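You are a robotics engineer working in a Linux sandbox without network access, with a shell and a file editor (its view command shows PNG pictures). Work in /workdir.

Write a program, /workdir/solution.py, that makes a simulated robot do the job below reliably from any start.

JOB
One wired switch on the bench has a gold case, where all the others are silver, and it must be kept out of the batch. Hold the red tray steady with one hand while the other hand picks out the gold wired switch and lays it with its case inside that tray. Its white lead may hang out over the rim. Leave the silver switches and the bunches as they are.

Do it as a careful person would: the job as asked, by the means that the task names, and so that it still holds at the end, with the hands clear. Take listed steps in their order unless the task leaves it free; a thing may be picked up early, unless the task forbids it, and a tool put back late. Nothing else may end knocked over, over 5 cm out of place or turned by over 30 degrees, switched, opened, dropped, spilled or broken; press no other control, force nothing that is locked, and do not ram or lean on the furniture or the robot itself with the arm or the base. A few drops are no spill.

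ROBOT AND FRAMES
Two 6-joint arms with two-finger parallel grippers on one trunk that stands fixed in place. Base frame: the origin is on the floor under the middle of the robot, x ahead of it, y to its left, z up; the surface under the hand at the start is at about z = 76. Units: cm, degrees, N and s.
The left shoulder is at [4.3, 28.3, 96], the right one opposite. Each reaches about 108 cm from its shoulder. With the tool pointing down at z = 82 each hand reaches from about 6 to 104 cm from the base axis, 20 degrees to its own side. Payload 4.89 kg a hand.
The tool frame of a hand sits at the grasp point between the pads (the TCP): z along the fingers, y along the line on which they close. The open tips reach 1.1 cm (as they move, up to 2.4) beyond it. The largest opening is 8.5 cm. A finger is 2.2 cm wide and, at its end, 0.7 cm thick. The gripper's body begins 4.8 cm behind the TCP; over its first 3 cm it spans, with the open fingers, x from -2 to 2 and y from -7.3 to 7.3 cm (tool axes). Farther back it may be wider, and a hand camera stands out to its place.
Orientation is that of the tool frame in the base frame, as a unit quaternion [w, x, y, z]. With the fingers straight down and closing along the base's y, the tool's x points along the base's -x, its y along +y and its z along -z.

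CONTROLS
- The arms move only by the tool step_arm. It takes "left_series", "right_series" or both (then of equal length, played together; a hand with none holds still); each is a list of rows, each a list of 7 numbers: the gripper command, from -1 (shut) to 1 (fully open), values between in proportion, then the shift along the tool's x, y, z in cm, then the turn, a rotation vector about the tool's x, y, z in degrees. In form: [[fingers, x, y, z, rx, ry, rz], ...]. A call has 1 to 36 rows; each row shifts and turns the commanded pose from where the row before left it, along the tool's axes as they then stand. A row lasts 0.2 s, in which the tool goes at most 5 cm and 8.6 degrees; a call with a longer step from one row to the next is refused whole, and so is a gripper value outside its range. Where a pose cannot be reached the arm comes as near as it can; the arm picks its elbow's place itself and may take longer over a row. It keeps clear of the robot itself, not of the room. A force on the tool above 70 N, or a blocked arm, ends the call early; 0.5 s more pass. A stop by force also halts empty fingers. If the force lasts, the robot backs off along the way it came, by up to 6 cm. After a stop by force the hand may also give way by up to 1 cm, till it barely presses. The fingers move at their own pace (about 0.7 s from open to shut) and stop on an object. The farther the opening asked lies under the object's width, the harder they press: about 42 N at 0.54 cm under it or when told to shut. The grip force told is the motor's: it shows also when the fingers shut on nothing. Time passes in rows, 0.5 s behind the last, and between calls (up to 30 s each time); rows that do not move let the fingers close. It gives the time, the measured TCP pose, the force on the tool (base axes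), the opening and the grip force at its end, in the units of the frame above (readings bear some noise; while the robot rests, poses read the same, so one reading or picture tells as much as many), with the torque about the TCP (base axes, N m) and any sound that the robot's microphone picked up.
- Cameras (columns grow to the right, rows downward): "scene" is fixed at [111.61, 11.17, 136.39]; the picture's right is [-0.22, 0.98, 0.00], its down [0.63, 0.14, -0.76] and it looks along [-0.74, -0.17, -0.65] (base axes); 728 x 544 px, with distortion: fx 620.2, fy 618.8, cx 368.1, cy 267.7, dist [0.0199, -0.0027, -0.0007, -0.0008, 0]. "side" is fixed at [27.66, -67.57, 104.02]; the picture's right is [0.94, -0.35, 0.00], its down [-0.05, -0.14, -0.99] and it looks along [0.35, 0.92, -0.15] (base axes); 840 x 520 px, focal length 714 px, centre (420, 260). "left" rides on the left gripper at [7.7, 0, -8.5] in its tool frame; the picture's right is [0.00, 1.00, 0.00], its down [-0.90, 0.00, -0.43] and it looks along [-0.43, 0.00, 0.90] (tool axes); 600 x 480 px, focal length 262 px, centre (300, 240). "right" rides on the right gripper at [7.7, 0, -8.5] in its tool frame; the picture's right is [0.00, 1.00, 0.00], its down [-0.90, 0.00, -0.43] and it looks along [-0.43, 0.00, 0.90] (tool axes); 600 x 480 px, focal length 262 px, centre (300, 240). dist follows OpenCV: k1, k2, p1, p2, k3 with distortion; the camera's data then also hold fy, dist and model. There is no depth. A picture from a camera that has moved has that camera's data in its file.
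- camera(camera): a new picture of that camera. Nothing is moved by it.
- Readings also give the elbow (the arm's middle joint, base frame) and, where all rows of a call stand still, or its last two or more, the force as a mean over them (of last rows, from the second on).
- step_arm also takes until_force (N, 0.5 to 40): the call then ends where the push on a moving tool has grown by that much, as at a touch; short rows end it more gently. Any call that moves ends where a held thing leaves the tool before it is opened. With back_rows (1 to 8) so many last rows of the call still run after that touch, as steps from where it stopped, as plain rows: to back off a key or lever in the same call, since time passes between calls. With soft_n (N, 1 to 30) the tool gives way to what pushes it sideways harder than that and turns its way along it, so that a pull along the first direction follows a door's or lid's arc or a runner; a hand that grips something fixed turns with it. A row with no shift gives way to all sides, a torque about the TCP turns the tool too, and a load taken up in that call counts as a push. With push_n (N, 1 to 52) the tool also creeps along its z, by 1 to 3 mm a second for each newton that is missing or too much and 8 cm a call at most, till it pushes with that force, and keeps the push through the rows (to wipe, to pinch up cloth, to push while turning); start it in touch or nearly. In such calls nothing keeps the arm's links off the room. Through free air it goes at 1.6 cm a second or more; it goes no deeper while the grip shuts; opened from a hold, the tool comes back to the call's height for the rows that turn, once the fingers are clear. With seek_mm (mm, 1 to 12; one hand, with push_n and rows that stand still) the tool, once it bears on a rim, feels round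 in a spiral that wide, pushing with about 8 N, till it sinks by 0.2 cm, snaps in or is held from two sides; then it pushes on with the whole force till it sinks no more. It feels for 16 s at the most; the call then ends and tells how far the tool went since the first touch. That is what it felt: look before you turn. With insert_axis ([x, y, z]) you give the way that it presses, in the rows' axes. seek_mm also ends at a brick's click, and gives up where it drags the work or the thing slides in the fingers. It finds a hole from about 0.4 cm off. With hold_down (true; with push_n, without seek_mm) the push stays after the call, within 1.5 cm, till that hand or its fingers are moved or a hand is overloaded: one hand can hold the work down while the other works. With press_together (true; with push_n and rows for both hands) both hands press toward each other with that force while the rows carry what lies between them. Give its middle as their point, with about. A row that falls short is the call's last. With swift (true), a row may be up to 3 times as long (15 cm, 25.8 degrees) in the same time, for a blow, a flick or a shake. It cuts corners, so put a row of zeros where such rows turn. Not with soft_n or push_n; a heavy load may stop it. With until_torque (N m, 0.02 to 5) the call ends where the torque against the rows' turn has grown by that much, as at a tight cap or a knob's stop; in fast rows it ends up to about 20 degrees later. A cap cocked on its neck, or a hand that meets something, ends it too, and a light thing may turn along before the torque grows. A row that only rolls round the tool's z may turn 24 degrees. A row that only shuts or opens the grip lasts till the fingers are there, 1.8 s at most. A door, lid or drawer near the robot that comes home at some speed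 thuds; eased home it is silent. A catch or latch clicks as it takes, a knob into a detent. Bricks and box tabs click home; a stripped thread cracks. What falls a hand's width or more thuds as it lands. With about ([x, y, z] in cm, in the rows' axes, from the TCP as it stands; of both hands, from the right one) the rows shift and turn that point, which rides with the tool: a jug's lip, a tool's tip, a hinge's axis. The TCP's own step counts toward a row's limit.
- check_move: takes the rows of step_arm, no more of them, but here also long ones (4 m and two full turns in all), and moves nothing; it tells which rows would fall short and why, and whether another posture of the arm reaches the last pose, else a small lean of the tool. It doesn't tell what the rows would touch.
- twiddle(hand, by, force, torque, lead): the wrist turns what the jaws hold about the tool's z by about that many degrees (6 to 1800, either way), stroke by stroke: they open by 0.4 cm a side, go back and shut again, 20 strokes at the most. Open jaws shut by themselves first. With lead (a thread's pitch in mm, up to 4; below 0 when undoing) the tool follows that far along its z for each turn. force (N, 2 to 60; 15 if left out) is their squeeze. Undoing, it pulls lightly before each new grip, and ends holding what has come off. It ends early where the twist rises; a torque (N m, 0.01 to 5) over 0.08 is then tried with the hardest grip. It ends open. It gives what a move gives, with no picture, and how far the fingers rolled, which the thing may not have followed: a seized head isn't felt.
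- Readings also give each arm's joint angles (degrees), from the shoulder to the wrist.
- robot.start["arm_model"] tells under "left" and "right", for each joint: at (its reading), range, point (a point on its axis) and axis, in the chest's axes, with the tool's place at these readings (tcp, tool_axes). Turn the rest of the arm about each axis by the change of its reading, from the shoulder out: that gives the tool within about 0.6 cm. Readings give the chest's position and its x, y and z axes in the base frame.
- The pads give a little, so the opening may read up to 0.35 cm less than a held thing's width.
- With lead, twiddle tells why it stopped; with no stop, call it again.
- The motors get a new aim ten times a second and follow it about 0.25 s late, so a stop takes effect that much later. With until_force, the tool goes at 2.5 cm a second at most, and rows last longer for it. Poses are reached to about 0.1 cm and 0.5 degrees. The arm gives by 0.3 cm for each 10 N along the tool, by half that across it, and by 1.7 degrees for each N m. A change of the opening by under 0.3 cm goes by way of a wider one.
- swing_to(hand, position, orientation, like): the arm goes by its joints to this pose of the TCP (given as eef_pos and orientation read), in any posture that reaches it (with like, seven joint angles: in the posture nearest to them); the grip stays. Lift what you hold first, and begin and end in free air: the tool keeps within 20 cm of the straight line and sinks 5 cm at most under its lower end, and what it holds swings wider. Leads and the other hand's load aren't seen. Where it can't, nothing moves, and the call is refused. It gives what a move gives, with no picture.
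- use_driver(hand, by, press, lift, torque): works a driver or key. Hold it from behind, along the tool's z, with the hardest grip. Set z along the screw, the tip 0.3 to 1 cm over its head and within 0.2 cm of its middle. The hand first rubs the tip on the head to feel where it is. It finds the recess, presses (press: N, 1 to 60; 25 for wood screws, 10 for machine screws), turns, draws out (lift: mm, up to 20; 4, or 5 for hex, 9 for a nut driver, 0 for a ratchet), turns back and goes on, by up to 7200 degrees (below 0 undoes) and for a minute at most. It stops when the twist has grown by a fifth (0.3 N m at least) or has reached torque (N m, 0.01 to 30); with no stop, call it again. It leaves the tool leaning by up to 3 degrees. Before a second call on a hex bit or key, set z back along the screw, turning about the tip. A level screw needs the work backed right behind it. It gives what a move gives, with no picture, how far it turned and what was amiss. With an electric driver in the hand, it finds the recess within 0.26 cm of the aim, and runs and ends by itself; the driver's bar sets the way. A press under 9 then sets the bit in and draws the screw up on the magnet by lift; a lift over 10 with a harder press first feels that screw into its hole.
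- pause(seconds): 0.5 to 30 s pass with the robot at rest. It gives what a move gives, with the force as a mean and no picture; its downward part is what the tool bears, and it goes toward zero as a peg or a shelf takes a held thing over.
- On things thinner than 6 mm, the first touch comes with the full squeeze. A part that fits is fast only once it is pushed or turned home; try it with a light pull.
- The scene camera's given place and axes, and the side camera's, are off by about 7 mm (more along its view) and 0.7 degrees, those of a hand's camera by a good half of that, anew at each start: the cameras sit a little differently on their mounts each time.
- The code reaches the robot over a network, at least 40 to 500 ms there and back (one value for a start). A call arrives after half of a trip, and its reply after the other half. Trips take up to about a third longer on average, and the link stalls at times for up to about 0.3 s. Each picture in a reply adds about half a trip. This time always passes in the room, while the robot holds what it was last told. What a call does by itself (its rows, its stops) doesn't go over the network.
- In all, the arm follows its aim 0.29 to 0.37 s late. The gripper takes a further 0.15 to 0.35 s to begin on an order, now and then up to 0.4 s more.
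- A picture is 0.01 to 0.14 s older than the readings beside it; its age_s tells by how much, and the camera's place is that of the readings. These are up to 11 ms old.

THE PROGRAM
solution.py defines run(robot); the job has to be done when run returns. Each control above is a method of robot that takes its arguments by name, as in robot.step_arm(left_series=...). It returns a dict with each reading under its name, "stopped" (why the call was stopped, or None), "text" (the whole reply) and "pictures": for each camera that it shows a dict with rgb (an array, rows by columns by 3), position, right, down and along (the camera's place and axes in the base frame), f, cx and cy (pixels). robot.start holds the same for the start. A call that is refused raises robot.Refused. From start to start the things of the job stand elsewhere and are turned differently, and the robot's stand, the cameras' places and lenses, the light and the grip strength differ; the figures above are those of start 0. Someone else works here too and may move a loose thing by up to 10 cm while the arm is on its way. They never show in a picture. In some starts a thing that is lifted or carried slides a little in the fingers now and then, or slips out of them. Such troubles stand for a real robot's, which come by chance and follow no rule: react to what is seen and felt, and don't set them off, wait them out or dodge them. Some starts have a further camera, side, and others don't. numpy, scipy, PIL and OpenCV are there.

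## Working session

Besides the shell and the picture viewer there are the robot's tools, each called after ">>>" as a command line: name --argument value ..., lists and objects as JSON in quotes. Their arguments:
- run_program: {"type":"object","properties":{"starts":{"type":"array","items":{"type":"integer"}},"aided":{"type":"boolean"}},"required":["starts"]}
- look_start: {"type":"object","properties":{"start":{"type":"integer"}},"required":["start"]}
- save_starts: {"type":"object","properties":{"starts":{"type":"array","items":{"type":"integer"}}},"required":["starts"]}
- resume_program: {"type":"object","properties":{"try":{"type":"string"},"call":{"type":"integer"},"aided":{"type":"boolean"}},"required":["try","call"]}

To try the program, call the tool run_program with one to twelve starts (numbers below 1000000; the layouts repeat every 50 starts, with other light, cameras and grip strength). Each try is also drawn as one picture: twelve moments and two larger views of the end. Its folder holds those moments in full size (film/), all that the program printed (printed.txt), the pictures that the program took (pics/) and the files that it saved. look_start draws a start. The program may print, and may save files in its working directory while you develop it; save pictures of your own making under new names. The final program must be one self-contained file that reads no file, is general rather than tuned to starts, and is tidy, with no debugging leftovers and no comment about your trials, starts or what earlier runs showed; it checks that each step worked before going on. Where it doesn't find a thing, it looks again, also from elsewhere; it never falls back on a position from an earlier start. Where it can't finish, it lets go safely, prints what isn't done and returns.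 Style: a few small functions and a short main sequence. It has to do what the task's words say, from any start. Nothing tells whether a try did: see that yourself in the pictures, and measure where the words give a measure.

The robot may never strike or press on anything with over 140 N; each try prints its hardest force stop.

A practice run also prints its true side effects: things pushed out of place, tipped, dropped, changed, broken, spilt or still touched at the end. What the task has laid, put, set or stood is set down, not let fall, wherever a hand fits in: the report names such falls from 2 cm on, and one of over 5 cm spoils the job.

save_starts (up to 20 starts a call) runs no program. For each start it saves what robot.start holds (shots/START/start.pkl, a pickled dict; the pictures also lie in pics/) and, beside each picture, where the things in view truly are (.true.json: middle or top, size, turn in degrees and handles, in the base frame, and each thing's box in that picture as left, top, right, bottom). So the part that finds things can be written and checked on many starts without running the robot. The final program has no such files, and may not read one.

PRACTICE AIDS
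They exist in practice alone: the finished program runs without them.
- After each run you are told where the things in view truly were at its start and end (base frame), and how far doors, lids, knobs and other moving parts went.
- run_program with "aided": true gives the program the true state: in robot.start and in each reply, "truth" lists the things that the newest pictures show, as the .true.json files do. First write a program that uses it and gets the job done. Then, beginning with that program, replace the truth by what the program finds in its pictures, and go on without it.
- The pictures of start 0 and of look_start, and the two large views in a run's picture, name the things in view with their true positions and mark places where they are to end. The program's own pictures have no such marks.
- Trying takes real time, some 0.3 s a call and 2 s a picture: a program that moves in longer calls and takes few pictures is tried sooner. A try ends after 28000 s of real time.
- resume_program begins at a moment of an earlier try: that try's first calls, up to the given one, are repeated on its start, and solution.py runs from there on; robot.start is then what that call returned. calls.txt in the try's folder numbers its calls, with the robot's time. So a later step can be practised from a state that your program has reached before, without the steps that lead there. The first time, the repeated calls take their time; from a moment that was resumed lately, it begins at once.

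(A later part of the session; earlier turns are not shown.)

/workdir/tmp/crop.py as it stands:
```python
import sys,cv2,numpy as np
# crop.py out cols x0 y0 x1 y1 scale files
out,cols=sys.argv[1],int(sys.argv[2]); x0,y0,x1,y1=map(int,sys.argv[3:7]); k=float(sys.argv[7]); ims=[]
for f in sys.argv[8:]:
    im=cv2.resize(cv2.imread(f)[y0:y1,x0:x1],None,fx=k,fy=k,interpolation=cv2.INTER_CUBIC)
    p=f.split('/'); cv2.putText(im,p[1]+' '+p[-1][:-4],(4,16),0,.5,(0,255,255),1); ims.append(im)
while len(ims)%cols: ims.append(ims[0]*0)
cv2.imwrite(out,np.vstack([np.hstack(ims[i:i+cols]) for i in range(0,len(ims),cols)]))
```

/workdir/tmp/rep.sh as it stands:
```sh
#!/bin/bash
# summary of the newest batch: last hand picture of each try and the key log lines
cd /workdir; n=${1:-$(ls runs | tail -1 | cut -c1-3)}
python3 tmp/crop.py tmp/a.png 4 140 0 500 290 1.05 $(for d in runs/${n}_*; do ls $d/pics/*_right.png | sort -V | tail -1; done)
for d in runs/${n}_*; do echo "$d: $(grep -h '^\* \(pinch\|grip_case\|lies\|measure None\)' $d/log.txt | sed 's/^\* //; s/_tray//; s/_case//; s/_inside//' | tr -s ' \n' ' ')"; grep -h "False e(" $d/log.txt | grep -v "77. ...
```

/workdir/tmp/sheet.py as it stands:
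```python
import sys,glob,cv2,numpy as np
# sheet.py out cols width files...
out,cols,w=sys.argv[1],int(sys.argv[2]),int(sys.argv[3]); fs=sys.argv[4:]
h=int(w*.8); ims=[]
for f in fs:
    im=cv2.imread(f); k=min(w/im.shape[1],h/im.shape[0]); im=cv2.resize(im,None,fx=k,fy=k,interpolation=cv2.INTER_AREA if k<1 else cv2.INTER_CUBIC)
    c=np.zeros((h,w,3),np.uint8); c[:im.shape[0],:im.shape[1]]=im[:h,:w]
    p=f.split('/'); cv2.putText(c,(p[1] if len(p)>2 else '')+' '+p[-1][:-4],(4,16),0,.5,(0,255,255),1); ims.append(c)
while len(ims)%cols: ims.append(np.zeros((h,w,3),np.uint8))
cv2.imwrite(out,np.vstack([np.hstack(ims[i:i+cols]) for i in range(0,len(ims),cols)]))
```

>>> run_program --starts '[56,53,63,71,102,79]' --aided true

```text
start 56: the program ran to its end; ended at 123 s after 71 calls; force stops 0; side effects: none; picture: runs/022_start56/film.png
truly, at the start (base frame, cm): wired switch middle [63.8, 1.2, 76.4], turned 14.0 degrees; parts tray middle [51.2, -6.0, 78.0], turned -90.0 degrees; red parts tray top [51.2, -6.0, 76.3], turned -90.0 degrees; wired switch middle [57.8, -25.4, 87.0], turned -100.0 degrees; wired switch middle [59.6, -30.6, 85.8], turned -72.0 degrees; wired switch middle [58.1, -26.2, 86.2], turned -76.0 degrees; wired switch middle [65.1, -28.5, 85.8], turned -91.0 degrees; wired switch middle [63.6, -25.2, 85.7], turned -75.0 degrees; wired switch middle [53.8, 13.8, 77.2], turned -153.0 degrees; wired switch middle [47.4, 19.3, 76.9], turned -103.0 degrees; wired switch middle [65.6, -23.9, 84.9], turned -109.0 degrees; wired switch middle [51.2, 9.9, 76.9], turned -65.0 degrees; wired switch middle [48.0, 12.7, 76.4], turned -89.0 degrees; wired switch middle [47.9, 9.5, 77.2], turned -148.0 degrees; wired switch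 middle [66.5, -22.4, 84.3], turned -88.0 degrees; switch lead middle [70.4, -29.1, 84.1]
truly, at the end (base frame, cm): wired switch middle [51.4, -8.0, 76.8], turned 70.0 degrees; parts tray middle [51.2, -6.0, 78.0], turned -90.0 degrees; red parts tray top [51.2, -6.0, 76.3], turned -90.0 degrees; wired switch middle [59.6, -30.6, 85.8], turned -72.0 degrees; wired switch middle [57.8, -25.4, 87.0], turned -100.0 degrees; wired switch middle [58.2, -26.2, 86.2], turned -76.0 degrees; wired switch middle [65.1, -28.5, 85.8], turned -91.0 degrees; wired switch middle [63.6, -25.2, 85.7], turned -75.0 degrees; wired switch middle [56.4, -40.1, 84.3], turned -47.0 degrees; wired switch middle [65.6, -23.9, 84.9], turned -109.0 degrees; switch lead middle [70.4, -29.1, 84.1]; wired switch middle [66.5, -22.4, 84.3], turned -88.0 degrees; switch lead middle [71.4, -27.8, 84.5]; wired switch middle [60.6, -23.1, 82.6], turned -93.0 degrees; wired switch middle [57.7, -35.0, 80.5], turned -159.0 degrees; switch bunch middle [71.4, -34.1, 82.1], turned -90.0 degrees
The gold switch lies with its case in the red tray.

start 53: the program ran to its end; ended at 108 s after 65 calls; force stops 0; side effects: none; picture: runs/022_start53/film.png
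truly, at the start (base frame, cm): wired switch middle [74.1, 0.6, 76.4], turned -47.0 degrees; parts tray middle [56.2, -1.0, 78.0], turned -90.0 degrees; red parts tray top [56.2, -1.0, 76.3], turned -90.0 degrees; wired switch middle [64.6, -25.6, 85.8], turned -72.0 degrees; wired switch middle [62.7, -20.4, 87.0], turned -100.0 degrees; switch lead middle [74.8, 23.4, 76.5]; wired switch middle [61.4, -35.1, 84.3], turned -47.0 degrees; switch lead middle [72.8, 20.2, 76.6]; switch lead middle [74.6, 22.5, 76.4]; wired switch middle [63.1, -21.2, 86.2], turned -76.0 degrees; wired switch middle [70.1, -23.5, 85.8], turned -91.0 degrees; clear sleeve middle [78.3, 21.6, 76.1]; clear sleeve middle [73.2, 33.0, 76.1]; switch lead middle [78.2, 17.9, 76.4]; clear sleeve middle [70.5, 33.5, 76.1]; switch lead middle [78.4, 17.5, 76.4]
truly, at the end (base frame, cm): wired switch middle [56.4, -2.4, 76.8], turned -18.0 degrees; parts tray middle [56.3, -1.0, 78.0], turned -90.0 degrees; red parts tray top [56.3, -1.0, 76.3], turned -90.0 degrees; wired switch middle [64.6, -25.7, 85.8], turned -73.0 degrees; wired switch middle [61.4, -35.2, 84.2], turned -46.0 degrees; wired switch middle [62.8, -20.4, 87.0], turned -101.0 degrees; wired switch middle [63.2, -21.3, 86.2], turned -75.0 degrees; wired switch middle [70.1, -23.5, 85.8], turned -90.0 degrees; wired switch middle [62.7, -30.0, 80.5], turned -160.0 degrees; wired switch middle [68.6, -20.2, 85.6], turned -75.0 degrees; wired switch middle [70.6, -18.9, 84.9], turned -109.0 degrees; wired switch middle [65.6, -18.2, 82.6], turned -93.0 degrees; switch bunch middle [76.4, -29.1, 82.1], turned -90.0 degrees; wired switch middle [61.2, -23.7, 78.9], turned -81.0 degrees; switch lead middle [75.4, -24.1, 84.1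]; white sleeve bunch middle [77.5, -34.2, 82.2], turned -88.0 degrees
The gold switch lies with its case in the red tray.

start 63: the program ran to its end; ended at 115 s after 65 calls; force stops 0; side effects: none; picture: runs/022_start63/film.png
truly, at the start (base frame, cm): wired switch middle [70.2, 9.8, 76.4], turned 18.0 degrees; parts tray middle [61.3, 4.0, 78.0], turned -90.0 degrees; red parts tray top [61.3, 4.0, 76.3], turned -90.0 degrees; wired switch middle [67.8, -15.4, 87.0], turned -100.0 degrees; wired switch middle [68.1, -16.3, 86.2], turned -76.0 degrees; wired switch middle [69.6, -20.6, 85.8], turned -72.0 degrees; wired switch middle [70.6, -13.1, 82.6], turned -93.0 degrees; wired switch middle [73.6, -15.2, 85.7], turned -75.0 degrees; wired switch middle [69.7, -12.5, 81.6], turned -105.0 degrees; wired switch middle [75.1, -18.5, 85.8], turned -91.0 degrees; wired switch middle [66.0, -18.7, 78.9], turned -81.0 degrees; steel case middle [64.1, -14.1, 76.9], turned -104.0 degrees; wired switch middle [75.6, -13.9, 84.9], turned -109.0 degrees; wired switch middle [72.9, -8.0, 81.9], turned -106.0 degrees; steel case middle [65.9, -10.9, 76.9], turned -96.0 degrees; wired switch middle [76.5, -12.4, 84.3], turned -88.0 degrees
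truly, at the end (base frame, cm): wired switch middle [61.8, 1.7, 76.8], turned 46.0 degrees; parts tray middle [61.3, 4.0, 78.0], turned -91.0 degrees; red parts tray top [61.3, 4.0, 76.3], turned -91.0 degrees; wired switch middle [66.4, -30.1, 84.3], turned -47.0 degrees; wired switch middle [69.6, -20.6, 85.8], turned -72.0 degrees; wired switch middle [67.8, -15.4, 87.0], turned -100.0 degrees; wired switch middle [68.2, -16.2, 86.2], turned -76.0 degrees; wired switch middle [67.7, -25.0, 80.5], turned -159.0 degrees; wired switch middle [57.4, 29.3, 76.9], turned -103.0 degrees; wired switch middle [75.1, -18.5, 85.8], turned -91.0 degrees; steel case middle [61.7, -26.9, 76.4], turned -110.0 degrees; wired switch middle [63.8, 23.8, 77.2], turned -153.0 degrees; wired switch middle [73.6, -15.2, 85.7], turned -75.0 degrees; wired switch middle [58.0, 22.7, 76.4], turned -89.0 degrees; wired switch middle [66.0, -18.7, 78.9], turned -81.0 degrees; wired switch middle [57.9, 19.5, 77.2], turned -148.0 degrees
The gold switch lies with its case in the red tray.

start 71: the program ran to its end; ended at 125 s after 71 calls; force stops 0; side effects: none; picture: runs/022_start71/film.png
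truly, at the start (base frame, cm): wired switch middle [60.9, 6.0, 76.4], turned -41.0 degrees; parts tray middle [51.2, 4.0, 78.0], turned -90.0 degrees; red parts tray top [51.2, 4.0, 76.3], turned -90.0 degrees; wired switch middle [57.8, -15.4, 87.0], turned -100.0 degrees; wired switch middle [58.1, -16.2, 86.2], turned -76.0 degrees; wired switch middle [59.6, -20.6, 85.8], turned -72.0 degrees; wired switch middle [63.6, -15.2, 85.7], turned -75.0 degrees; wired switch middle [65.1, -18.5, 85.8], turned -91.0 degrees; wired switch middle [56.4, -30.1, 84.3], turned -47.0 degrees; wired switch middle [65.6, -13.9, 84.9], turned -109.0 degrees; wired switch middle [60.6, -13.1, 82.6], turned -93.0 degrees; wired switch middle [59.7, -12.5, 81.6], turned -105.0 degrees; wired switch middle [57.7, -25.0, 80.5], turned -159.0 degrees; wired switch middle [66.5, -12.4, 84.3], turned -88.0 degrees; wired switch middle [56.0, -18.7, 78.9], turned -81.0 degrees; switch lead middle [70.4, -19.1, 84.1]
truly, at the end (base frame, cm): wired switch middle [51.6, 1.1, 77.3], turned -49.0 degrees; parts tray middle [51.3, 4.0, 78.0], turned -90.0 degrees; red parts tray top [51.3, 4.0, 76.3], turned -90.0 degrees; wired switch middle [56.5, -30.1, 84.2], turned -46.0 degrees; wired switch middle [59.6, -20.7, 85.8], turned -73.0 degrees; wired switch middle [65.3, -18.9, 85.8], turned -94.0 degrees; wired switch middle [58.2, -16.2, 86.2], turned -75.0 degrees; wired switch middle [57.8, -15.4, 87.0], turned -101.0 degrees; white sleeve bunch middle [72.5, -29.2, 82.2], turned -88.0 degrees; wired switch middle [57.7, -25.0, 80.5], turned -159.0 degrees; switch bunch middle [71.4, -24.1, 82.1], turned -90.0 degrees; wired switch middle [63.6, -15.2, 85.6], turned -75.0 degrees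; switch lead middle [70.4, -19.1, 84.1]; switch lead middle [71.4, -17.8, 84.5]; switch bunch middle [72.3, -32.0, 78.9], turned -90.0 degrees; wired switch middle [65.6, -13.9, 84.9], turned -109.0 degrees
The gold switch lies with its case in the red tray.

start 102: the program ran to its end; ended at 143 s after 79 calls; force stops 0; side effects: none; picture: runs/022_start102/film.png
truly, at the start (base frame, cm): wired switch middle [64.6, 8.5, 76.4], turned 101.0 degrees; parts tray middle [56.3, 4.0, 78.0], turned -90.0 degrees; red parts tray top [56.3, 4.0, 76.3], turned -90.0 degrees; wired switch middle [62.8, -15.4, 87.0], turned -100.0 degrees; wired switch middle [63.1, -16.3, 86.2], turned -76.0 degrees; wired switch middle [64.6, -20.6, 85.8], turned -72.0 degrees; wired switch middle [68.6, -15.2, 85.7], turned -75.0 degrees; wired switch middle [70.1, -18.5, 85.8], turned -91.0 degrees; wired switch middle [65.6, -13.1, 82.6], turned -93.0 degrees; wired switch middle [64.7, -12.5, 81.6], turned -105.0 degrees; wired switch middle [70.6, -13.9, 84.9], turned -109.0 degrees; wired switch middle [61.4, -30.1, 84.3], turned -47.0 degrees; wired switch middle [71.5, -12.4, 84.3], turned -88.0 degrees; wired switch middle [61.0, -18.7, 78.9], turned -81.0 degrees; wired switch middle [62.7, -25.0, 80.5], turned -159.0 degrees; wired switch middle [67.9, -8.0, 81.9], turned -106.0 degrees
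truly, at the end (base frame, cm): wired switch middle [56.8, 2.7, 76.9], turned -179.0 degrees; parts tray middle [56.3, 4.0, 78.0], turned -91.0 degrees; red parts tray top [56.3, 4.0, 76.3], turned -91.0 degrees; wired switch middle [61.4, -30.1, 84.2], turned -47.0 degrees; wired switch middle [64.6, -20.7, 85.8], turned -72.0 degrees; wired switch middle [63.2, -16.3, 86.2], turned -75.0 degrees; wired switch middle [62.8, -15.4, 87.0], turned -101.0 degrees; wired switch middle [62.7, -25.0, 80.5], turned -159.0 degrees; wired switch middle [70.1, -18.5, 85.8], turned -91.0 degrees; wired switch middle [68.6, -15.2, 85.6], turned -75.0 degrees; white sleeve bunch middle [77.5, -29.2, 82.2], turned -88.0 degrees; switch bunch middle [76.4, -24.1, 82.1], turned -90.0 degrees; wired switch middle [58.8, 23.8, 77.2], turned -153.0 degrees; wired switch middle [52.4, 29.3, 76.9], turned -103.0 degrees; steel case middle [56.7, -26.9, 76.4], turned -110.0 degrees; wired switch middle [61.1, -18.7, 78.9], turned -81.0 degrees
The gold switch lies with its case in the red tray.

start 79: the program ran to its end; ended at 125 s after 67 calls; force stops 0; side effects: none; picture: runs/022_start79/film.png
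truly, at the start (base frame, cm): wired switch middle [72.4, 1.5, 76.4], turned -30.0 degrees; parts tray middle [61.2, -6.0, 78.0], turned -90.0 degrees; red parts tray top [61.2, -6.0, 76.3], turned -90.0 degrees; wired switch middle [67.8, -25.4, 87.0], turned -100.0 degrees; wired switch middle [68.1, -26.3, 86.2], turned -76.0 degrees; wired switch middle [69.6, -30.7, 85.8], turned -72.0 degrees; wired switch middle [66.4, -40.1, 84.3], turned -47.0 degrees; wired switch middle [73.6, -25.2, 85.7], turned -75.0 degrees; wired switch middle [70.6, -23.1, 82.6], turned -93.0 degrees; wired switch middle [66.0, -28.7, 78.9], turned -81.0 degrees; wired switch middle [67.7, -35.0, 80.5], turned -159.0 degrees; wired switch middle [69.7, -22.5, 81.6], turned -105.0 degrees; wired switch middle [75.1, -28.5, 85.8], turned -91.0 degrees; steel case middle [63.3, -28.7, 76.4], turned -106.0 degrees; steel case middle [64.1, -24.1, 76.9], turned -104.0 degrees; wired switch middle [75.6, -23.9, 84.9], turned -109.0 degrees
truly, at the end (base frame, cm): wired switch middle [62.2, -7.4, 76.9], turned -7.0 degrees; parts tray middle [61.3, -6.0, 78.0], turned -90.0 degrees; red parts tray top [61.3, -6.0, 76.3], turned -90.0 degrees; wired switch middle [67.8, -25.4, 87.0], turned -101.0 degrees; wired switch middle [68.2, -26.3, 86.2], turned -75.0 degrees; wired switch middle [69.6, -30.7, 85.8], turned -72.0 degrees; wired switch middle [66.4, -40.1, 84.2], turned -47.0 degrees; wired switch middle [73.6, -25.2, 85.6], turned -75.0 degrees; wired switch middle [75.1, -28.5, 85.8], turned -90.0 degrees; wired switch middle [67.7, -35.0, 80.5], turned -159.0 degrees; wired switch middle [70.6, -23.1, 82.6], turned -93.0 degrees; wired switch middle [66.1, -28.7, 78.9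], turned -81.0 degrees; wired switch middle [69.6, -22.5, 81.6], turned -105.0 degrees; wired switch middle [75.6, -23.9, 84.9], turned -109.0 degrees; steel case middle [63.3, -28.7, 76.4], turned -106.0 degrees; wired switch middle [76.5, -22.4, 84.3], turned -88.0 degrees
The gold switch lies with its case in the red tray.
```

View /workdir/tmp/a.png

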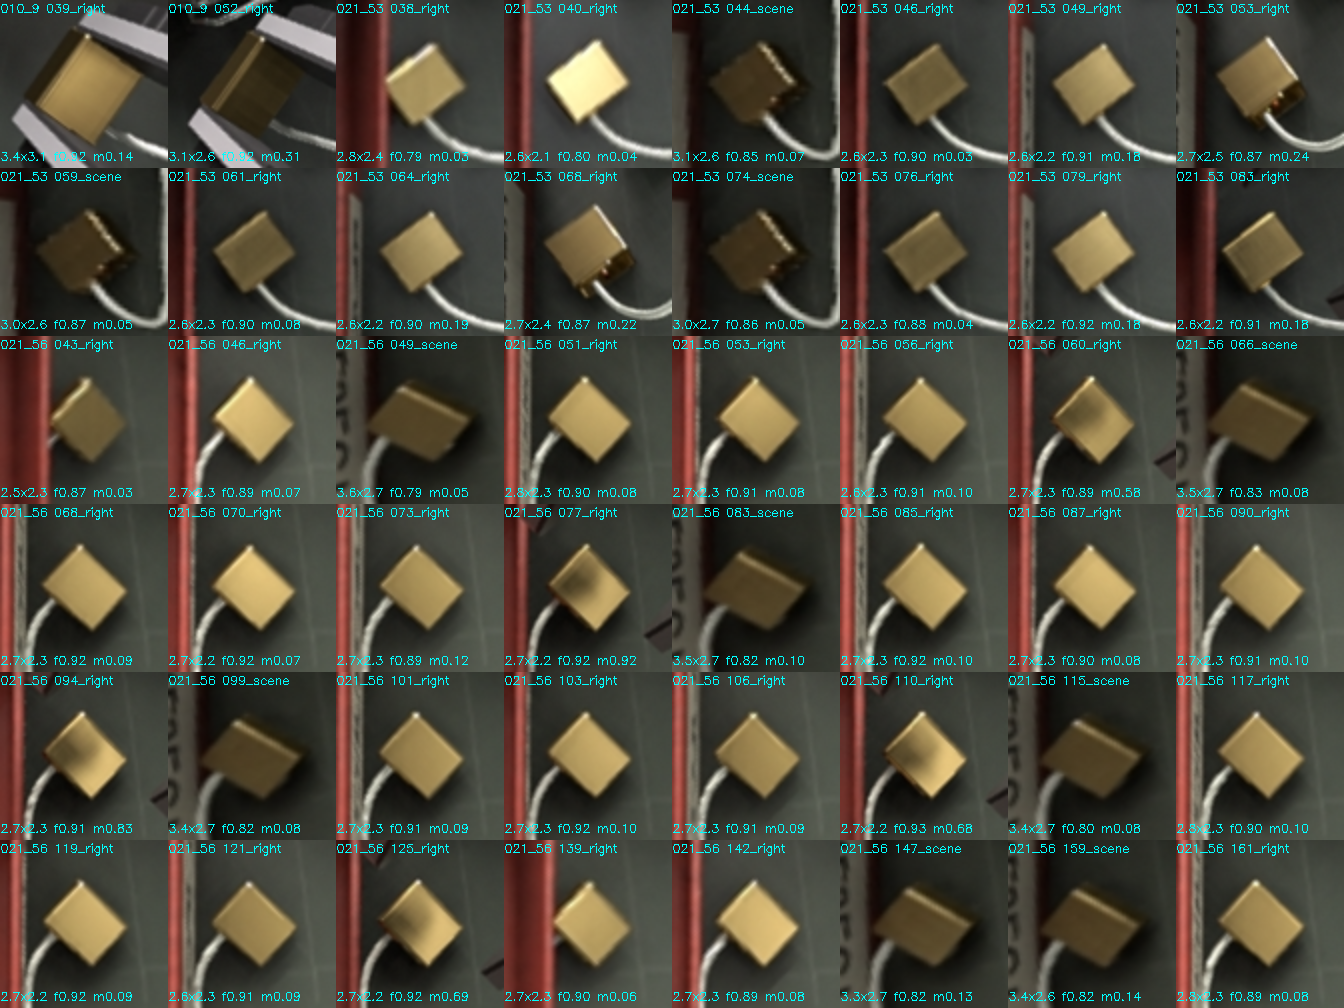

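```bash
cd /workdir && for d in runs/022_*; do echo "== $d"; cat $d/log.txt | grep "^\*\|DROP\|fingers right 0\|False e" | grep -v "lay_case\|parts tray\|pinch\|77.30 yaw" | cut -c1-140 | head -40; done
```

```text
== runs/022_start102
* measure P(64.69,8.58 yaw102 2.43x2.16 f0.87 m0.11) ERR wired switch -0.01,0.18 yaw 0 tilt 0
* first_free (64.69,8.58,78.30 yaw12 lean0) 
   fingers right 0 -> 2.39 
* grip_case True 
DROP 1.1
* lies_inside False 
* measure P(64.94,1.75 yaw128 2.66x2.28 f0.80 m1.02) ERR wired switch -0.16,0.05 yaw -0 tilt 14
* first_free (65.52,1.78,78.30 yaw38 lean1) 
   r t78.8 (65.52,1.78,79.50 yaw38 lean1) False e(-0.01,0.03,0.95,-0.0) w3.59 F1 j-12 stopped in row 7 (right hand): touch
* grip_case False 
* measure P(65.66,-0.51 yaw139 2.60x2.14 f0.86 m0.04) ERR wired switch -0.04,0.09 yaw -3 tilt 31
* first_free (65.66,-0.51,78.30 yaw-41 lean0) 
   fingers right 0 -> 0.76 
* grip_case True 
* first_free (57.13,1.99,78.96 yaw-20 lean0) 
* lies_inside True 
* lies_inside True 
== runs/022_start53
* measure P(74.07,0.56 yaw135 2.50x2.14 f0.92 m0.23) ERR wired switch -0.03,-0.04 yaw 2 tilt 0
* first_free (74.07,0.56,78.30 yaw-135 lean0) 
   fingers right 0 -> 2.43 
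* grip_case True 
DROP 0.5
* lies_inside False 
* measure P(63.72,-3.90 yaw151 2.58x2.21 f0.90 m0.24) ERR wired switch -0.08,0.00 yaw 1 tilt 0
* first_free (64.34,-3.90,78.30 yaw-14 lean1) 
   fingers right 0 -> 1.96 
* grip_case True 
* first_free (57.02,-2.98,78.93 yaw-15 lean0) 
* lies_inside True 
* lies_inside True 
== runs/022_start56
* measure P(63.75,1.26 yaw14 2.57x1.96 f0.89 m0.06) ERR wired switch -0.05,0.06 yaw 0 tilt 0
* first_free (63.75,1.26,78.30 yaw-76 lean0) 
   fingers right 0 -> 2.39 
* grip_case True 
DROP 1.1
* lies_inside False 
* measure P(59.21,-5.20 yaw41 2.69x2.29 f0.89 m0.10) ERR wired switch 0.01,-0.00 yaw 2 tilt 22
* first_free (60.07,-5.41,78.30 yaw-34 lean9) 
   fingers right 0 -> 2.56 
* grip_case True 
* first_free (52.05,-8.09,79.00 yaw-20 lean0) 
* lies_inside True 
* lies_inside True 
== runs/022_start63
* measure P(70.20,9.81 yaw18 2.57x1.87 f0.90 m0.07) ERR wired switch -0.00,0.01 yaw 0 tilt 0
* first_free (70.82,9.10,78.30 yaw-72 lean18) 
   fingers right 0 -> 2.4 
* grip_case True 
DROP 0.8
* lies_inside False 
* measure P(69.41,3.88 yaw43 2.61x2.21 f0.90 m0.09) ERR wired switch 0.01,-0.02 yaw 1 tilt 18
* first_free (70.30,4.22,78.30 yaw43 lean13) 
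   fingers right 0 -> 2.02 
* grip_case True 
* first_free (61.98,1.92,79.14 yaw45 lean0) 
* lies_inside True 
* lies_inside True 
== runs/022_start71
* measure P(60.98,6.05 yaw137 2.76x2.31 f0.91 m0.12) ERR wired switch 0.08,0.05 yaw -2 tilt 0
* first_free (60.98,6.05,78.30 yaw-133 lean0) 
   fingers right 0 -> 2.4 
* grip_case True 
DROP 0.8
* lies_inside False 
* measure P(58.69,1.81 yaw135 3.15x2.65 f0.86 m0.10) ERR wired switch 0.09,0.11 yaw 4 tilt 19
* first_free (59.40,1.84,78.30 yaw15 lean3) 
   fingers right 0 -> 2.31 
* grip_case True 
* first_free (52.10,1.83,78.79 yaw15 lean0) 
* lies_inside True 
* lies_inside True 
== runs/022_start79
* measure P(72.39,1.67 yaw151 2.55x2.18 f0.89 m0.14) ERR wired switch -0.01,0.17 yaw 1 tilt 0
* first_free (72.39,1.67,78.30 yaw-119 lean0) 
   fingers right 0 -> 2.42 
* grip_case True 
DROP 0.8
* lies_inside False 
* measure P(69.06,-8.07 yaw153 2.56x2.21 f0.91 m0.11) ERR wired switch 0.06,0.13 yaw 1 tilt 11
* first_free (69.43,-8.07,78.30 yaw-12 lean0) 
   fingers right 0 -> 1.94 
* grip_case True 
* first_free (62.19,-7.95,78.93 yaw-15 lean0) 
* lies_inside True 
* lies_inside True 
```

```bash
cd /workdir && cat main.py tmp/debug_tail.py > solution.py; python3 -c "import solution"; rm -f log.txt
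```

```text
(no output)
```

>>> run_program --starts '[101,205,307,410,515,619,723,825]'

```text
start 101: the program ran to its end; ended at 68 s after 41 calls; force stops 0; side effects: none; picture: runs/023_start101/film.png
truly, at the start (base frame, cm): wired switch middle [76.6, 4.1, 76.4], turned 36.0 degrees; parts tray middle [56.2, -1.0, 78.0], turned -90.0 degrees; red parts tray top [56.2, -1.0, 76.3], turned -90.0 degrees; wired switch middle [64.6, -25.6, 85.8], turned -72.0 degrees; wired switch middle [62.8, -20.4, 87.0], turned -100.0 degrees; wired switch middle [70.1, -23.5, 85.8], turned -91.0 degrees; wired switch middle [63.1, -21.3, 86.2], turned -76.0 degrees; wired switch middle [61.4, -35.1, 84.3], turned -47.0 degrees; wired switch middle [68.6, -20.2, 85.7], turned -75.0 degrees; wired switch middle [70.6, -18.9, 84.9], turned -109.0 degrees; wired switch middle [62.7, -30.0, 80.5], turned -159.0 degrees; switch lead middle [75.4, -24.1, 84.1]; switch bunch middle [76.3, -29.1, 82.1], turned -90.0 degrees; white sleeve bunch middle [77.5, -34.2, 82.2], turned -87.0 degrees; switch lead middle [76.4, -22.8, 84.5]; wired switch middle [71.5, -17.4, 84.3], turned -88.0 degrees
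truly, at the end (base frame, cm): wired switch middle [55.3, -3.2, 77.5], turned 175.0 degrees; parts tray middle [56.3, -1.0, 78.0], turned -90.0 degrees; red parts tray top [56.3, -1.0, 76.3], turned -90.0 degrees; wired switch middle [64.6, -25.6, 85.8], turned -72.0 degrees; wired switch middle [61.4, -35.1, 84.3], turned -47.0 degrees; wired switch middle [62.8, -20.4, 87.0], turned -100.0 degrees; wired switch middle [63.2, -21.2, 86.2], turned -76.0 degrees; wired switch middle [70.1, -23.5, 85.8], turned -91.0 degrees; wired switch middle [62.7, -30.0, 80.5], turned -159.0 degrees; wired switch middle [68.6, -20.2, 85.7], turned -75.0 degrees; wired switch middle [70.6, -18.9, 84.9], turned -109.0 degrees; wired switch middle [65.6, -18.1, 82.6], turned -93.0 degrees; switch bunch middle [76.3, -29.1, 82.1], turned -90.0 degrees; wired switch middle [61.0, -23.7, 78.9], turned -81.0 degrees; switch lead middle [75.4, -24.1, 84.1]; white sleeve bunch middle [77.5, -34.2, 82.2], turned -87.0 degrees
The gold switch lies with its case in the red tray.

start 205: the program ran to its end; ended at 78 s after 45 calls; force stops 0; side effects: none; picture: runs/023_start205/film.png
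truly, at the start (base frame, cm): wired switch middle [77.4, 5.5, 76.4], turned 12.0 degrees; parts tray middle [61.2, -1.0, 78.0], turned -90.0 degrees; red parts tray top [61.2, -1.0, 76.3], turned -90.0 degrees; wired switch middle [67.8, -20.4, 87.0], turned -100.0 degrees; wired switch middle [68.1, -21.3, 86.2], turned -76.0 degrees; wired switch middle [69.6, -25.6, 85.8], turned -72.0 degrees; clear sleeve middle [74.4, 36.5, 76.1]; clear sleeve middle [74.1, 38.2, 76.1]; clear sleeve middle [75.5, 33.5, 76.1]; wired switch middle [73.6, -20.2, 85.7], turned -75.0 degrees; wired switch middle [66.4, -35.1, 84.3], turned -47.0 degrees; clear sleeve middle [78.2, 33.0, 76.1]; wired switch middle [75.1, -23.5, 85.8], turned -91.0 degrees; wired switch middle [70.6, -18.1, 82.6], turned -93.0 degrees; clear sleeve middle [74.6, 45.5, 76.1]; clear sleeve middle [72.1, 46.8, 76.1]
truly, at the end (base frame, cm): wired switch middle [62.0, -3.1, 77.1], turned 3.0 degrees; parts tray middle [61.3, -1.0, 78.0], turned -90.0 degrees; red parts tray top [61.3, -1.0, 76.3], turned -90.0 degrees; wired switch middle [66.4, -35.1, 84.3], turned -47.0 degrees; wired switch middle [69.6, -25.6, 85.8], turned -72.0 degrees; wired switch middle [67.8, -20.4, 87.0], turned -100.0 degrees; wired switch middle [68.1, -21.3, 86.2], turned -76.0 degrees; wired switch middle [67.7, -30.0, 80.5], turned -159.0 degrees; wired switch middle [75.1, -23.5, 85.8], turned -91.0 degrees; wired switch middle [73.6, -20.2, 85.7], turned -75.0 degrees; wired switch middle [66.0, -23.7, 78.9], turned -81.0 degrees; steel case middle [61.7, -31.9, 76.4], turned -110.0 degrees; wired switch middle [70.6, -18.1, 82.6], turned -93.0 degrees; wired switch middle [75.6, -18.9, 84.9], turned -109.0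 degrees; wired switch middle [57.4, 24.3, 76.9], turned -103.0 degrees; wired switch middle [69.7, -17.5, 81.6], turned -105.0 degrees
The gold switch lies with its case in the red tray.

start 307: the program ran to its end; ended at 76 s after 43 calls; force stops 0; side effects: none; picture: runs/023_start307/film.png
truly, at the start (base frame, cm): wired switch middle [70.9, 6.0, 76.4], turned -170.0 degrees; parts tray middle [56.3, 4.0, 78.0], turned -90.0 degrees; red parts tray top [56.3, 4.0, 76.3], turned -90.0 degrees; wired switch middle [62.8, -15.4, 87.0], turned -100.0 degrees; wired switch middle [64.6, -20.6, 85.8], turned -72.0 degrees; wired switch middle [63.1, -16.3, 86.2], turned -76.0 degrees; wired switch middle [70.1, -18.5, 85.8], turned -91.0 degrees; wired switch middle [68.6, -15.2, 85.7], turned -75.0 degrees; wired switch middle [70.6, -13.9, 84.9], turned -109.0 degrees; wired switch middle [52.4, 29.3, 76.9], turned -103.0 degrees; wired switch middle [71.5, -12.4, 84.3], turned -88.0 degrees; wired switch middle [61.4, -30.1, 84.3], turned -47.0 degrees; wired switch middle [58.8, 23.8, 77.2], turned -153.0 degrees; switch lead middle [75.4, -19.1, 84.1]; switch lead middle [76.4, -17.8, 84.5]; wired switch middle [65.6, -13.1, 82.6], turned -93.0 degrees
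truly, at the end (base frame, cm): wired switch middle [56.3, 3.2, 76.8], turned -152.0 degrees; parts tray middle [56.1, 4.0, 78.0], turned -90.0 degrees; red parts tray top [56.1, 4.0, 76.3], turned -90.0 degrees; wired switch middle [61.4, -30.1, 84.2], turned -46.0 degrees; wired switch middle [64.6, -20.7, 85.8], turned -73.0 degrees; wired switch middle [63.2, -16.3, 86.2], turned -75.0 degrees; wired switch middle [62.8, -15.4, 87.0], turned -101.0 degrees; wired switch middle [62.7, -25.0, 80.5], turned -159.0 degrees; wired switch middle [70.1, -18.5, 85.8], turned -90.0 degrees; wired switch middle [68.6, -15.2, 85.6], turned -75.0 degrees; white sleeve bunch middle [77.5, -29.2, 82.2], turned -88.0 degrees; switch bunch middle [76.4, -24.1, 82.1], turned -90.0 degrees; wired switch middle [58.8, 23.8, 77.2], turned -153.0 degrees; wired switch middle [52.4, 29.3, 76.9], turned -103.0 degrees; steel case middle [56.7, -26.9, 76.4], turned -110.0 degrees; wired switch middle [61.2, -18.7, 78.9], turned -81.0 degrees
The gold switch lies with its case in the red tray.

start 410: the program ran to its end; ended at 70 s after 41 calls; force stops 0; side effects: none; picture: runs/023_start410/film.png
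truly, at the start (base frame, cm): wired switch middle [67.3, 3.7, 76.4], turned -176.0 degrees; parts tray middle [56.2, -1.0, 78.0], turned -90.0 degrees; red parts tray top [56.2, -1.0, 76.3], turned -90.0 degrees; wired switch middle [64.6, -25.6, 85.8], turned -72.0 degrees; wired switch middle [62.8, -20.4, 87.0], turned -100.0 degrees; wired switch middle [61.4, -35.1, 84.3], turned -47.0 degrees; wired switch middle [63.1, -21.2, 86.2], turned -76.0 degrees; wired switch middle [70.1, -23.5, 85.8], turned -91.0 degrees; wired switch middle [68.6, -20.2, 85.7], turned -75.0 degrees; wired switch middle [62.7, -30.0, 80.5], turned -159.0 degrees; wired switch middle [70.6, -18.9, 84.9], turned -109.0 degrees; switch lead middle [75.4, -24.1, 84.1]; switch bunch middle [76.3, -29.1, 82.1], turned -90.0 degrees; white sleeve bunch middle [77.5, -34.2, 82.2], turned -87.0 degrees; switch lead middle [76.4, -22.8, 84.5]; wired switch middle [65.6, -18.1, 82.6], turned -93.0 degrees
truly, at the end (base frame, cm): wired switch middle [57.1, -2.2, 77.3], turned 175.0 degrees; parts tray middle [56.2, -1.0, 78.0], turned -90.0 degrees; red parts tray top [56.2, -1.0, 76.3], turned -90.0 degrees; wired switch middle [64.6, -25.7, 85.9], turned -69.0 degrees; wired switch middle [61.4, -35.2, 84.2], turned -47.0 degrees; wired switch middle [62.7, -20.4, 87.1], turned -95.0 degrees; wired switch middle [63.2, -21.3, 86.2], turned -75.0 degrees; wired switch middle [70.0, -23.0, 85.9], turned -91.0 degrees; wired switch middle [62.7, -30.0, 80.5], turned -159.0 degrees; wired switch middle [68.5, -19.7, 85.6], turned -81.0 degrees; wired switch middle [70.6, -18.9, 84.9], turned -109.0 degrees; wired switch middle [65.6, -18.1, 82.6], turned -93.0 degrees; switch lead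 middle [65.3, -16.9, 83.2]; switch bunch middle [76.4, -29.1, 82.1], turned -90.0 degrees; wired switch middle [61.2, -23.7, 78.8], turned -81.0 degrees; switch lead middle [75.4, -24.1, 84.1]
The gold switch lies with its case in the red tray.

start 515: the program ran to its end; ended at 75 s after 41 calls; force stops 0; side effects: none; picture: runs/023_start515/film.png
truly, at the start (base frame, cm): wired switch middle [76.8, 0.6, 76.4], turned 63.0 degrees; parts tray middle [56.2, -1.0, 78.0], turned -90.0 degrees; red parts tray top [56.2, -1.0, 76.3], turned -90.0 degrees; wired switch middle [62.8, -20.4, 87.0], turned -100.0 degrees; wired switch middle [63.1, -21.3, 86.2], turned -76.0 degrees; wired switch middle [64.6, -25.6, 85.8], turned -72.0 degrees; wired switch middle [68.6, -20.2, 85.7], turned -75.0 degrees; wired switch middle [61.4, -35.1, 84.3], turned -47.0 degrees; wired switch middle [65.6, -18.1, 82.6], turned -93.0 degrees; wired switch middle [70.1, -23.5, 85.8], turned -91.0 degrees; wired switch middle [64.7, -17.5, 81.6], turned -105.0 degrees; wired switch middle [61.0, -23.7, 78.9], turned -81.0 degrees; wired switch middle [62.7, -30.0, 80.5], turned -159.0 degrees; wired switch middle [70.6, -18.9, 84.9], turned -109.0 degrees; steel case middle [59.1, -19.1, 76.9], turned -104.0 degrees; steel case middle [58.3, -23.7, 76.4], turned -106.0 degrees
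truly, at the end (base frame, cm): wired switch middle [57.3, -3.3, 76.8], turned 80.0 degrees; parts tray middle [56.3, -1.0, 78.0], turned -90.0 degrees; red parts tray top [56.3, -1.0, 76.3], turned -90.0 degrees; wired switch middle [64.6, -25.7, 85.8], turned -72.0 degrees; wired switch middle [61.4, -35.1, 84.2], turned -47.0 degrees; wired switch middle [62.8, -20.4, 87.0], turned -101.0 degrees; wired switch middle [63.2, -21.3, 86.2], turned -76.0 degrees; wired switch middle [70.1, -23.5, 85.8], turned -90.0 degrees; wired switch middle [62.7, -30.0, 80.5], turned -159.0 degrees; wired switch middle [68.6, -20.2, 85.7], turned -75.0 degrees; wired switch middle [70.6, -18.9, 84.9], turned -109.0 degrees; wired switch middle [65.6, -18.1, 82.6], turned -93.0 degrees; switch bunch middle [76.4, -29.1, 82.1], turned -90.0 degrees; wired switch middle [61.1, -23.7, 78.9], turned -81.0 degrees; white sleeve bunch middle [77.5, -34.2, 82.2], turned -87.0 degrees; switch lead middle [75.4, -24.1, 84.1]
The gold switch lies with its case in the red tray.

start 619: the program ran to its end; ended at 69 s after 41 calls; force stops 0; side effects: none; picture: runs/023_start619/film.png
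truly, at the start (base frame, cm): wired switch middle [59.9, 7.5, 76.4], turned 180.0 degrees; parts tray middle [51.2, -1.0, 78.0], turned -90.0 degrees; red parts tray top [51.2, -1.0, 76.3], turned -90.0 degrees; wired switch middle [59.6, -25.6, 85.8], turned -72.0 degrees; wired switch middle [65.1, -23.5, 85.8], turned -91.0 degrees; wired switch middle [57.8, -20.4, 87.0], turned -100.0 degrees; wired switch middle [53.8, 18.8, 77.2], turned -153.0 degrees; wired switch middle [58.1, -21.2, 86.2], turned -76.0 degrees; wired switch middle [63.6, -20.2, 85.7], turned -75.0 degrees; wired switch middle [51.2, 14.9, 76.9], turned -65.0 degrees; wired switch middle [56.4, -35.1, 84.3], turned -47.0 degrees; wired switch middle [47.4, 24.3, 76.9], turned -103.0 degrees; wired switch middle [47.9, 14.5, 77.2], turned -148.0 degrees; wired switch middle [48.0, 17.7, 76.4], turned -89.0 degrees; switch lead middle [70.4, -24.1, 84.1]; switch lead middle [71.4, -22.8, 84.5]
truly, at the end (base frame, cm): wired switch middle [51.8, -0.4, 76.8], turned -171.0 degrees; parts tray middle [51.2, -1.0, 78.0], turned -90.0 degrees; red parts tray top [51.2, -1.0, 76.3], turned -90.0 degrees; wired switch middle [59.6, -25.7, 85.8], turned -72.0 degrees; wired switch middle [56.4, -35.1, 84.3], turned -47.0 degrees; wired switch middle [57.8, -20.4, 87.0], turned -100.0 degrees; wired switch middle [65.1, -23.5, 85.8], turned -91.0 degrees; wired switch middle [58.2, -21.3, 86.2], turned -75.0 degrees; wired switch middle [63.6, -20.2, 85.7], turned -75.0 degrees; wired switch middle [57.7, -30.0, 80.5], turned -159.0 degrees; switch bunch middle [71.4, -29.1, 82.1], turned -90.0 degrees; white sleeve bunch middle [72.5, -34.2, 82.2], turned -87.0 degrees; switch lead middle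 [70.4, -24.1, 84.1]; wired switch middle [65.6, -18.9, 84.9], turned -109.0 degrees; switch lead middle [71.4, -22.8, 84.5]; switch lead middle [73.8, -24.6, 84.3]
The gold switch lies with its case in the red tray.

start 723: the program ran to its end; ended at 83 s after 41 calls; force stops 0; side effects: none; picture: runs/023_start723/film.png
truly, at the start (base frame, cm): wired switch middle [70.9, 4.9, 76.4], turned 24.0 degrees; parts tray middle [56.2, -1.0, 78.0], turned -90.0 degrees; red parts tray top [56.2, -1.0, 76.3], turned -90.0 degrees; wired switch middle [62.8, -20.4, 87.0], turned -100.0 degrees; wired switch middle [63.1, -21.2, 86.2], turned -76.0 degrees; wired switch middle [64.6, -25.6, 85.8], turned -72.0 degrees; wired switch middle [68.6, -20.2, 85.7], turned -75.0 degrees; wired switch middle [65.6, -18.1, 82.6], turned -93.0 degrees; wired switch middle [70.1, -23.5, 85.8], turned -91.0 degrees; wired switch middle [64.7, -17.5, 81.6], turned -105.0 degrees; wired switch middle [70.6, -18.9, 84.9], turned -109.0 degrees; wired switch middle [61.4, -35.1, 84.3], turned -47.0 degrees; wired switch middle [71.5, -17.4, 84.3], turned -88.0 degrees; wired switch middle [61.0, -23.7, 78.9], turned -81.0 degrees; wired switch middle [67.9, -12.9, 81.9], turned -106.0 degrees; wired switch middle [62.7, -30.0, 80.5], turned -159.0 degrees
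truly, at the end (base frame, cm): wired switch middle [57.0, -3.3, 76.8], turned 6.0 degrees; parts tray middle [56.3, -1.0, 78.0], turned -90.0 degrees; red parts tray top [56.3, -1.0, 76.3], turned -90.0 degrees; wired switch middle [64.6, -25.6, 85.8], turned -72.0 degrees; wired switch middle [61.4, -35.1, 84.3], turned -47.0 degrees; wired switch middle [62.8, -20.4, 87.0], turned -100.0 degrees; wired switch middle [63.1, -21.2, 86.2], turned -76.0 degrees; wired switch middle [70.1, -23.5, 85.8], turned -91.0 degrees; wired switch middle [62.7, -30.0, 80.5], turned -159.0 degrees; wired switch middle [68.6, -20.2, 85.7], turned -75.0 degrees; wired switch middle [70.6, -18.9, 84.9], turned -109.0 degrees; wired switch middle [65.6, -18.1, 82.6], turned -93.0 degrees; switch bunch middle [76.3, -29.1, 82.1], turned -90.0 degrees; wired switch middle [61.0, -23.7, 78.9], turned -81.0 degrees; switch lead middle [75.4, -24.1, 84.1]; white sleeve bunch middle [77.5, -34.2, 82.2], turned -87.0 degrees
The gold switch lies with its case in the red tray.

start 825: the program ran to its end; ended at 76 s after 41 calls; force stops 0; side effects: none; picture: runs/023_start825/film.png
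truly, at the start (base frame, cm): wired switch middle [67.6, 5.7, 76.4], turned -7.0 degrees; parts tray middle [56.2, 4.0, 78.0], turned -90.0 degrees; red parts tray top [56.2, 4.0, 76.3], turned -90.0 degrees; wired switch middle [52.4, 29.3, 76.9], turned -103.0 degrees; wired switch middle [58.8, 23.8, 77.2], turned -153.0 degrees; wired switch middle [53.0, 22.7, 76.4], turned -89.0 degrees; wired switch middle [52.9, 19.6, 77.2], turned -148.0 degrees; wired switch middle [56.2, 19.9, 76.9], turned -65.0 degrees; wired switch middle [62.8, -15.4, 87.0], turned -100.0 degrees; wired switch middle [63.1, -16.2, 86.2], turned -76.0 degrees; wired switch middle [57.5, 16.2, 76.9], turned -60.0 degrees; wired switch middle [54.5, 16.7, 76.4], turned -68.0 degrees; wired switch middle [64.6, -20.6, 85.8], turned -72.0 degrees; wired switch middle [58.3, 13.3, 76.9], turned -63.0 degrees; wired switch middle [61.4, -30.1, 84.3], turned -47.0 degrees; wired switch middle [68.6, -15.2, 85.7], turned -75.0 degrees
truly, at the end (base frame, cm): wired switch middle [57.1, 1.7, 77.1], turned -1.0 degrees; parts tray middle [56.3, 4.0, 78.0], turned -90.0 degrees; red parts tray top [56.3, 4.0, 76.3], turned -90.0 degrees; wired switch middle [61.4, -30.1, 84.3], turned -47.0 degrees; wired switch middle [64.6, -20.6, 85.8], turned -72.0 degrees; wired switch middle [63.1, -16.2, 86.2], turned -76.0 degrees; wired switch middle [62.8, -15.4, 87.0], turned -100.0 degrees; wired switch middle [62.7, -25.0, 80.5], turned -159.0 degrees; wired switch middle [70.1, -18.5, 85.8], turned -91.0 degrees; white sleeve bunch middle [77.5, -29.2, 82.2], turned -87.0 degrees; wired switch middle [68.6, -15.2, 85.7], turned -75.0 degrees; switch bunch middle [76.3, -24.1, 82.1], turned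 -90.0 degrees; wired switch middle [58.8, 23.8, 77.2], turned -153.0 degrees; wired switch middle [52.4, 29.3, 76.9], turned -103.0 degrees; steel case middle [56.7, -26.9, 76.4], turned -110.0 degrees; wired switch middle [61.0, -18.7, 78.9], turned -81.0 degrees
The gold switch lies with its case in the red tray.
```

```bash
cd /workdir && tmp/rep.sh 023 | cut -c1-200; sed -n '/pinch_tray/,/lies_inside/p' runs/023_start410/log.txt | grep -v see_ | cut -c1-110; python3 tmp/sheet.py tmp/b.png 3 500 runs/023_start410/film/0[4-9]*
```

```text
runs/023_start101: pinch True grip True lies True lies True 
runs/023_start205: pinch True grip True lies True lies True 
runs/023_start307: pinch True grip True lies True lies True 
runs/023_start410: pinch True grip True lies True lies True 
runs/023_start515: pinch True grip True lies True lies True 
runs/023_start619: pinch True grip True lies True lies True 
runs/023_start723: pinch True grip True lies True lies True 
runs/023_start825: pinch True grip True lies True lies True 
* pinch_tray True 
   r t21.0 (72.28,0.40,92.00 yaw-45 lean0) True e(0.36,-0.06,-0.11,-0.0) w3.59 F1 j68 
   r t24.3 (63.01,-0.05,92.00 yaw-135 lean0) True e(-0.13,-0.05,-0.06,0.0) w3.59 F1 j160 
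* measure P(67.40,3.70 yaw178 2.50x1.93 f0.90 m0.07) 
* first_free (67.40,3.70,78.30 yaw-92 lean0) 
   r t26.4 (67.40,3.70,92.00 yaw-92 lean0) True e(0.01,0.01,0.16,0.1) w3.59 F0 j118 
   r t30.9 (67.40,3.70,82.90 yaw-92 lean0) True e(-0.04,-0.01,-0.10,-0.2) w3.59 F1 j118 
   r t33.2 (67.40,3.70,79.50 yaw-92 lean0) True e(0.07,-0.01,0.13,-0.2) w3.59 F1 j118 
   r t35.5 (67.40,3.70,77.30 yaw-92 lean0) False e(-0.03,0.05,1.01,-0.2) w3.59 F1 j119 stopped in row 9 (right
   r t36.4 (67.37,3.75,78.41 yaw-92 lean0) True e(-0.04,-0.01,0.00,0.0) w3.59 F1 j119 
   fingers right 0 -> 2.4 
* grip_case True 
* first_free (57.05,-3.02,78.72 yaw-90 lean0) 
   r t39.3 (67.37,3.75,83.02 yaw-92 lean0) True e(0.11,-0.19,0.00,0.0) w2.4 F0 j118 
   r t42.4 (57.05,-3.02,78.72 yaw-90 lean0) True e(-0.16,0.14,0.09,0.0) w2.4 F1 j115 
   fingers right 3.6 -> 3.68 
* lay_case None 
   fingers right 3.6 -> 3.68 
   r t46.7 (57.05,-3.02,87.00 yaw-90 lean0) True e(-0.01,0.10,-0.10,0.0) w3.68 F1 j116 
   r t48.2 (57.05,-3.02,97.00 yaw-90 lean0) True e(-0.12,0.03,-0.17,0.0) w3.68 F1 j115 
   r t50.1 (60.49,-5.07,97.00 yaw-45 lean0) True e(-0.03,-0.12,0.04,-0.2) w3.68 F1 j67 
* lies_inside True 
```

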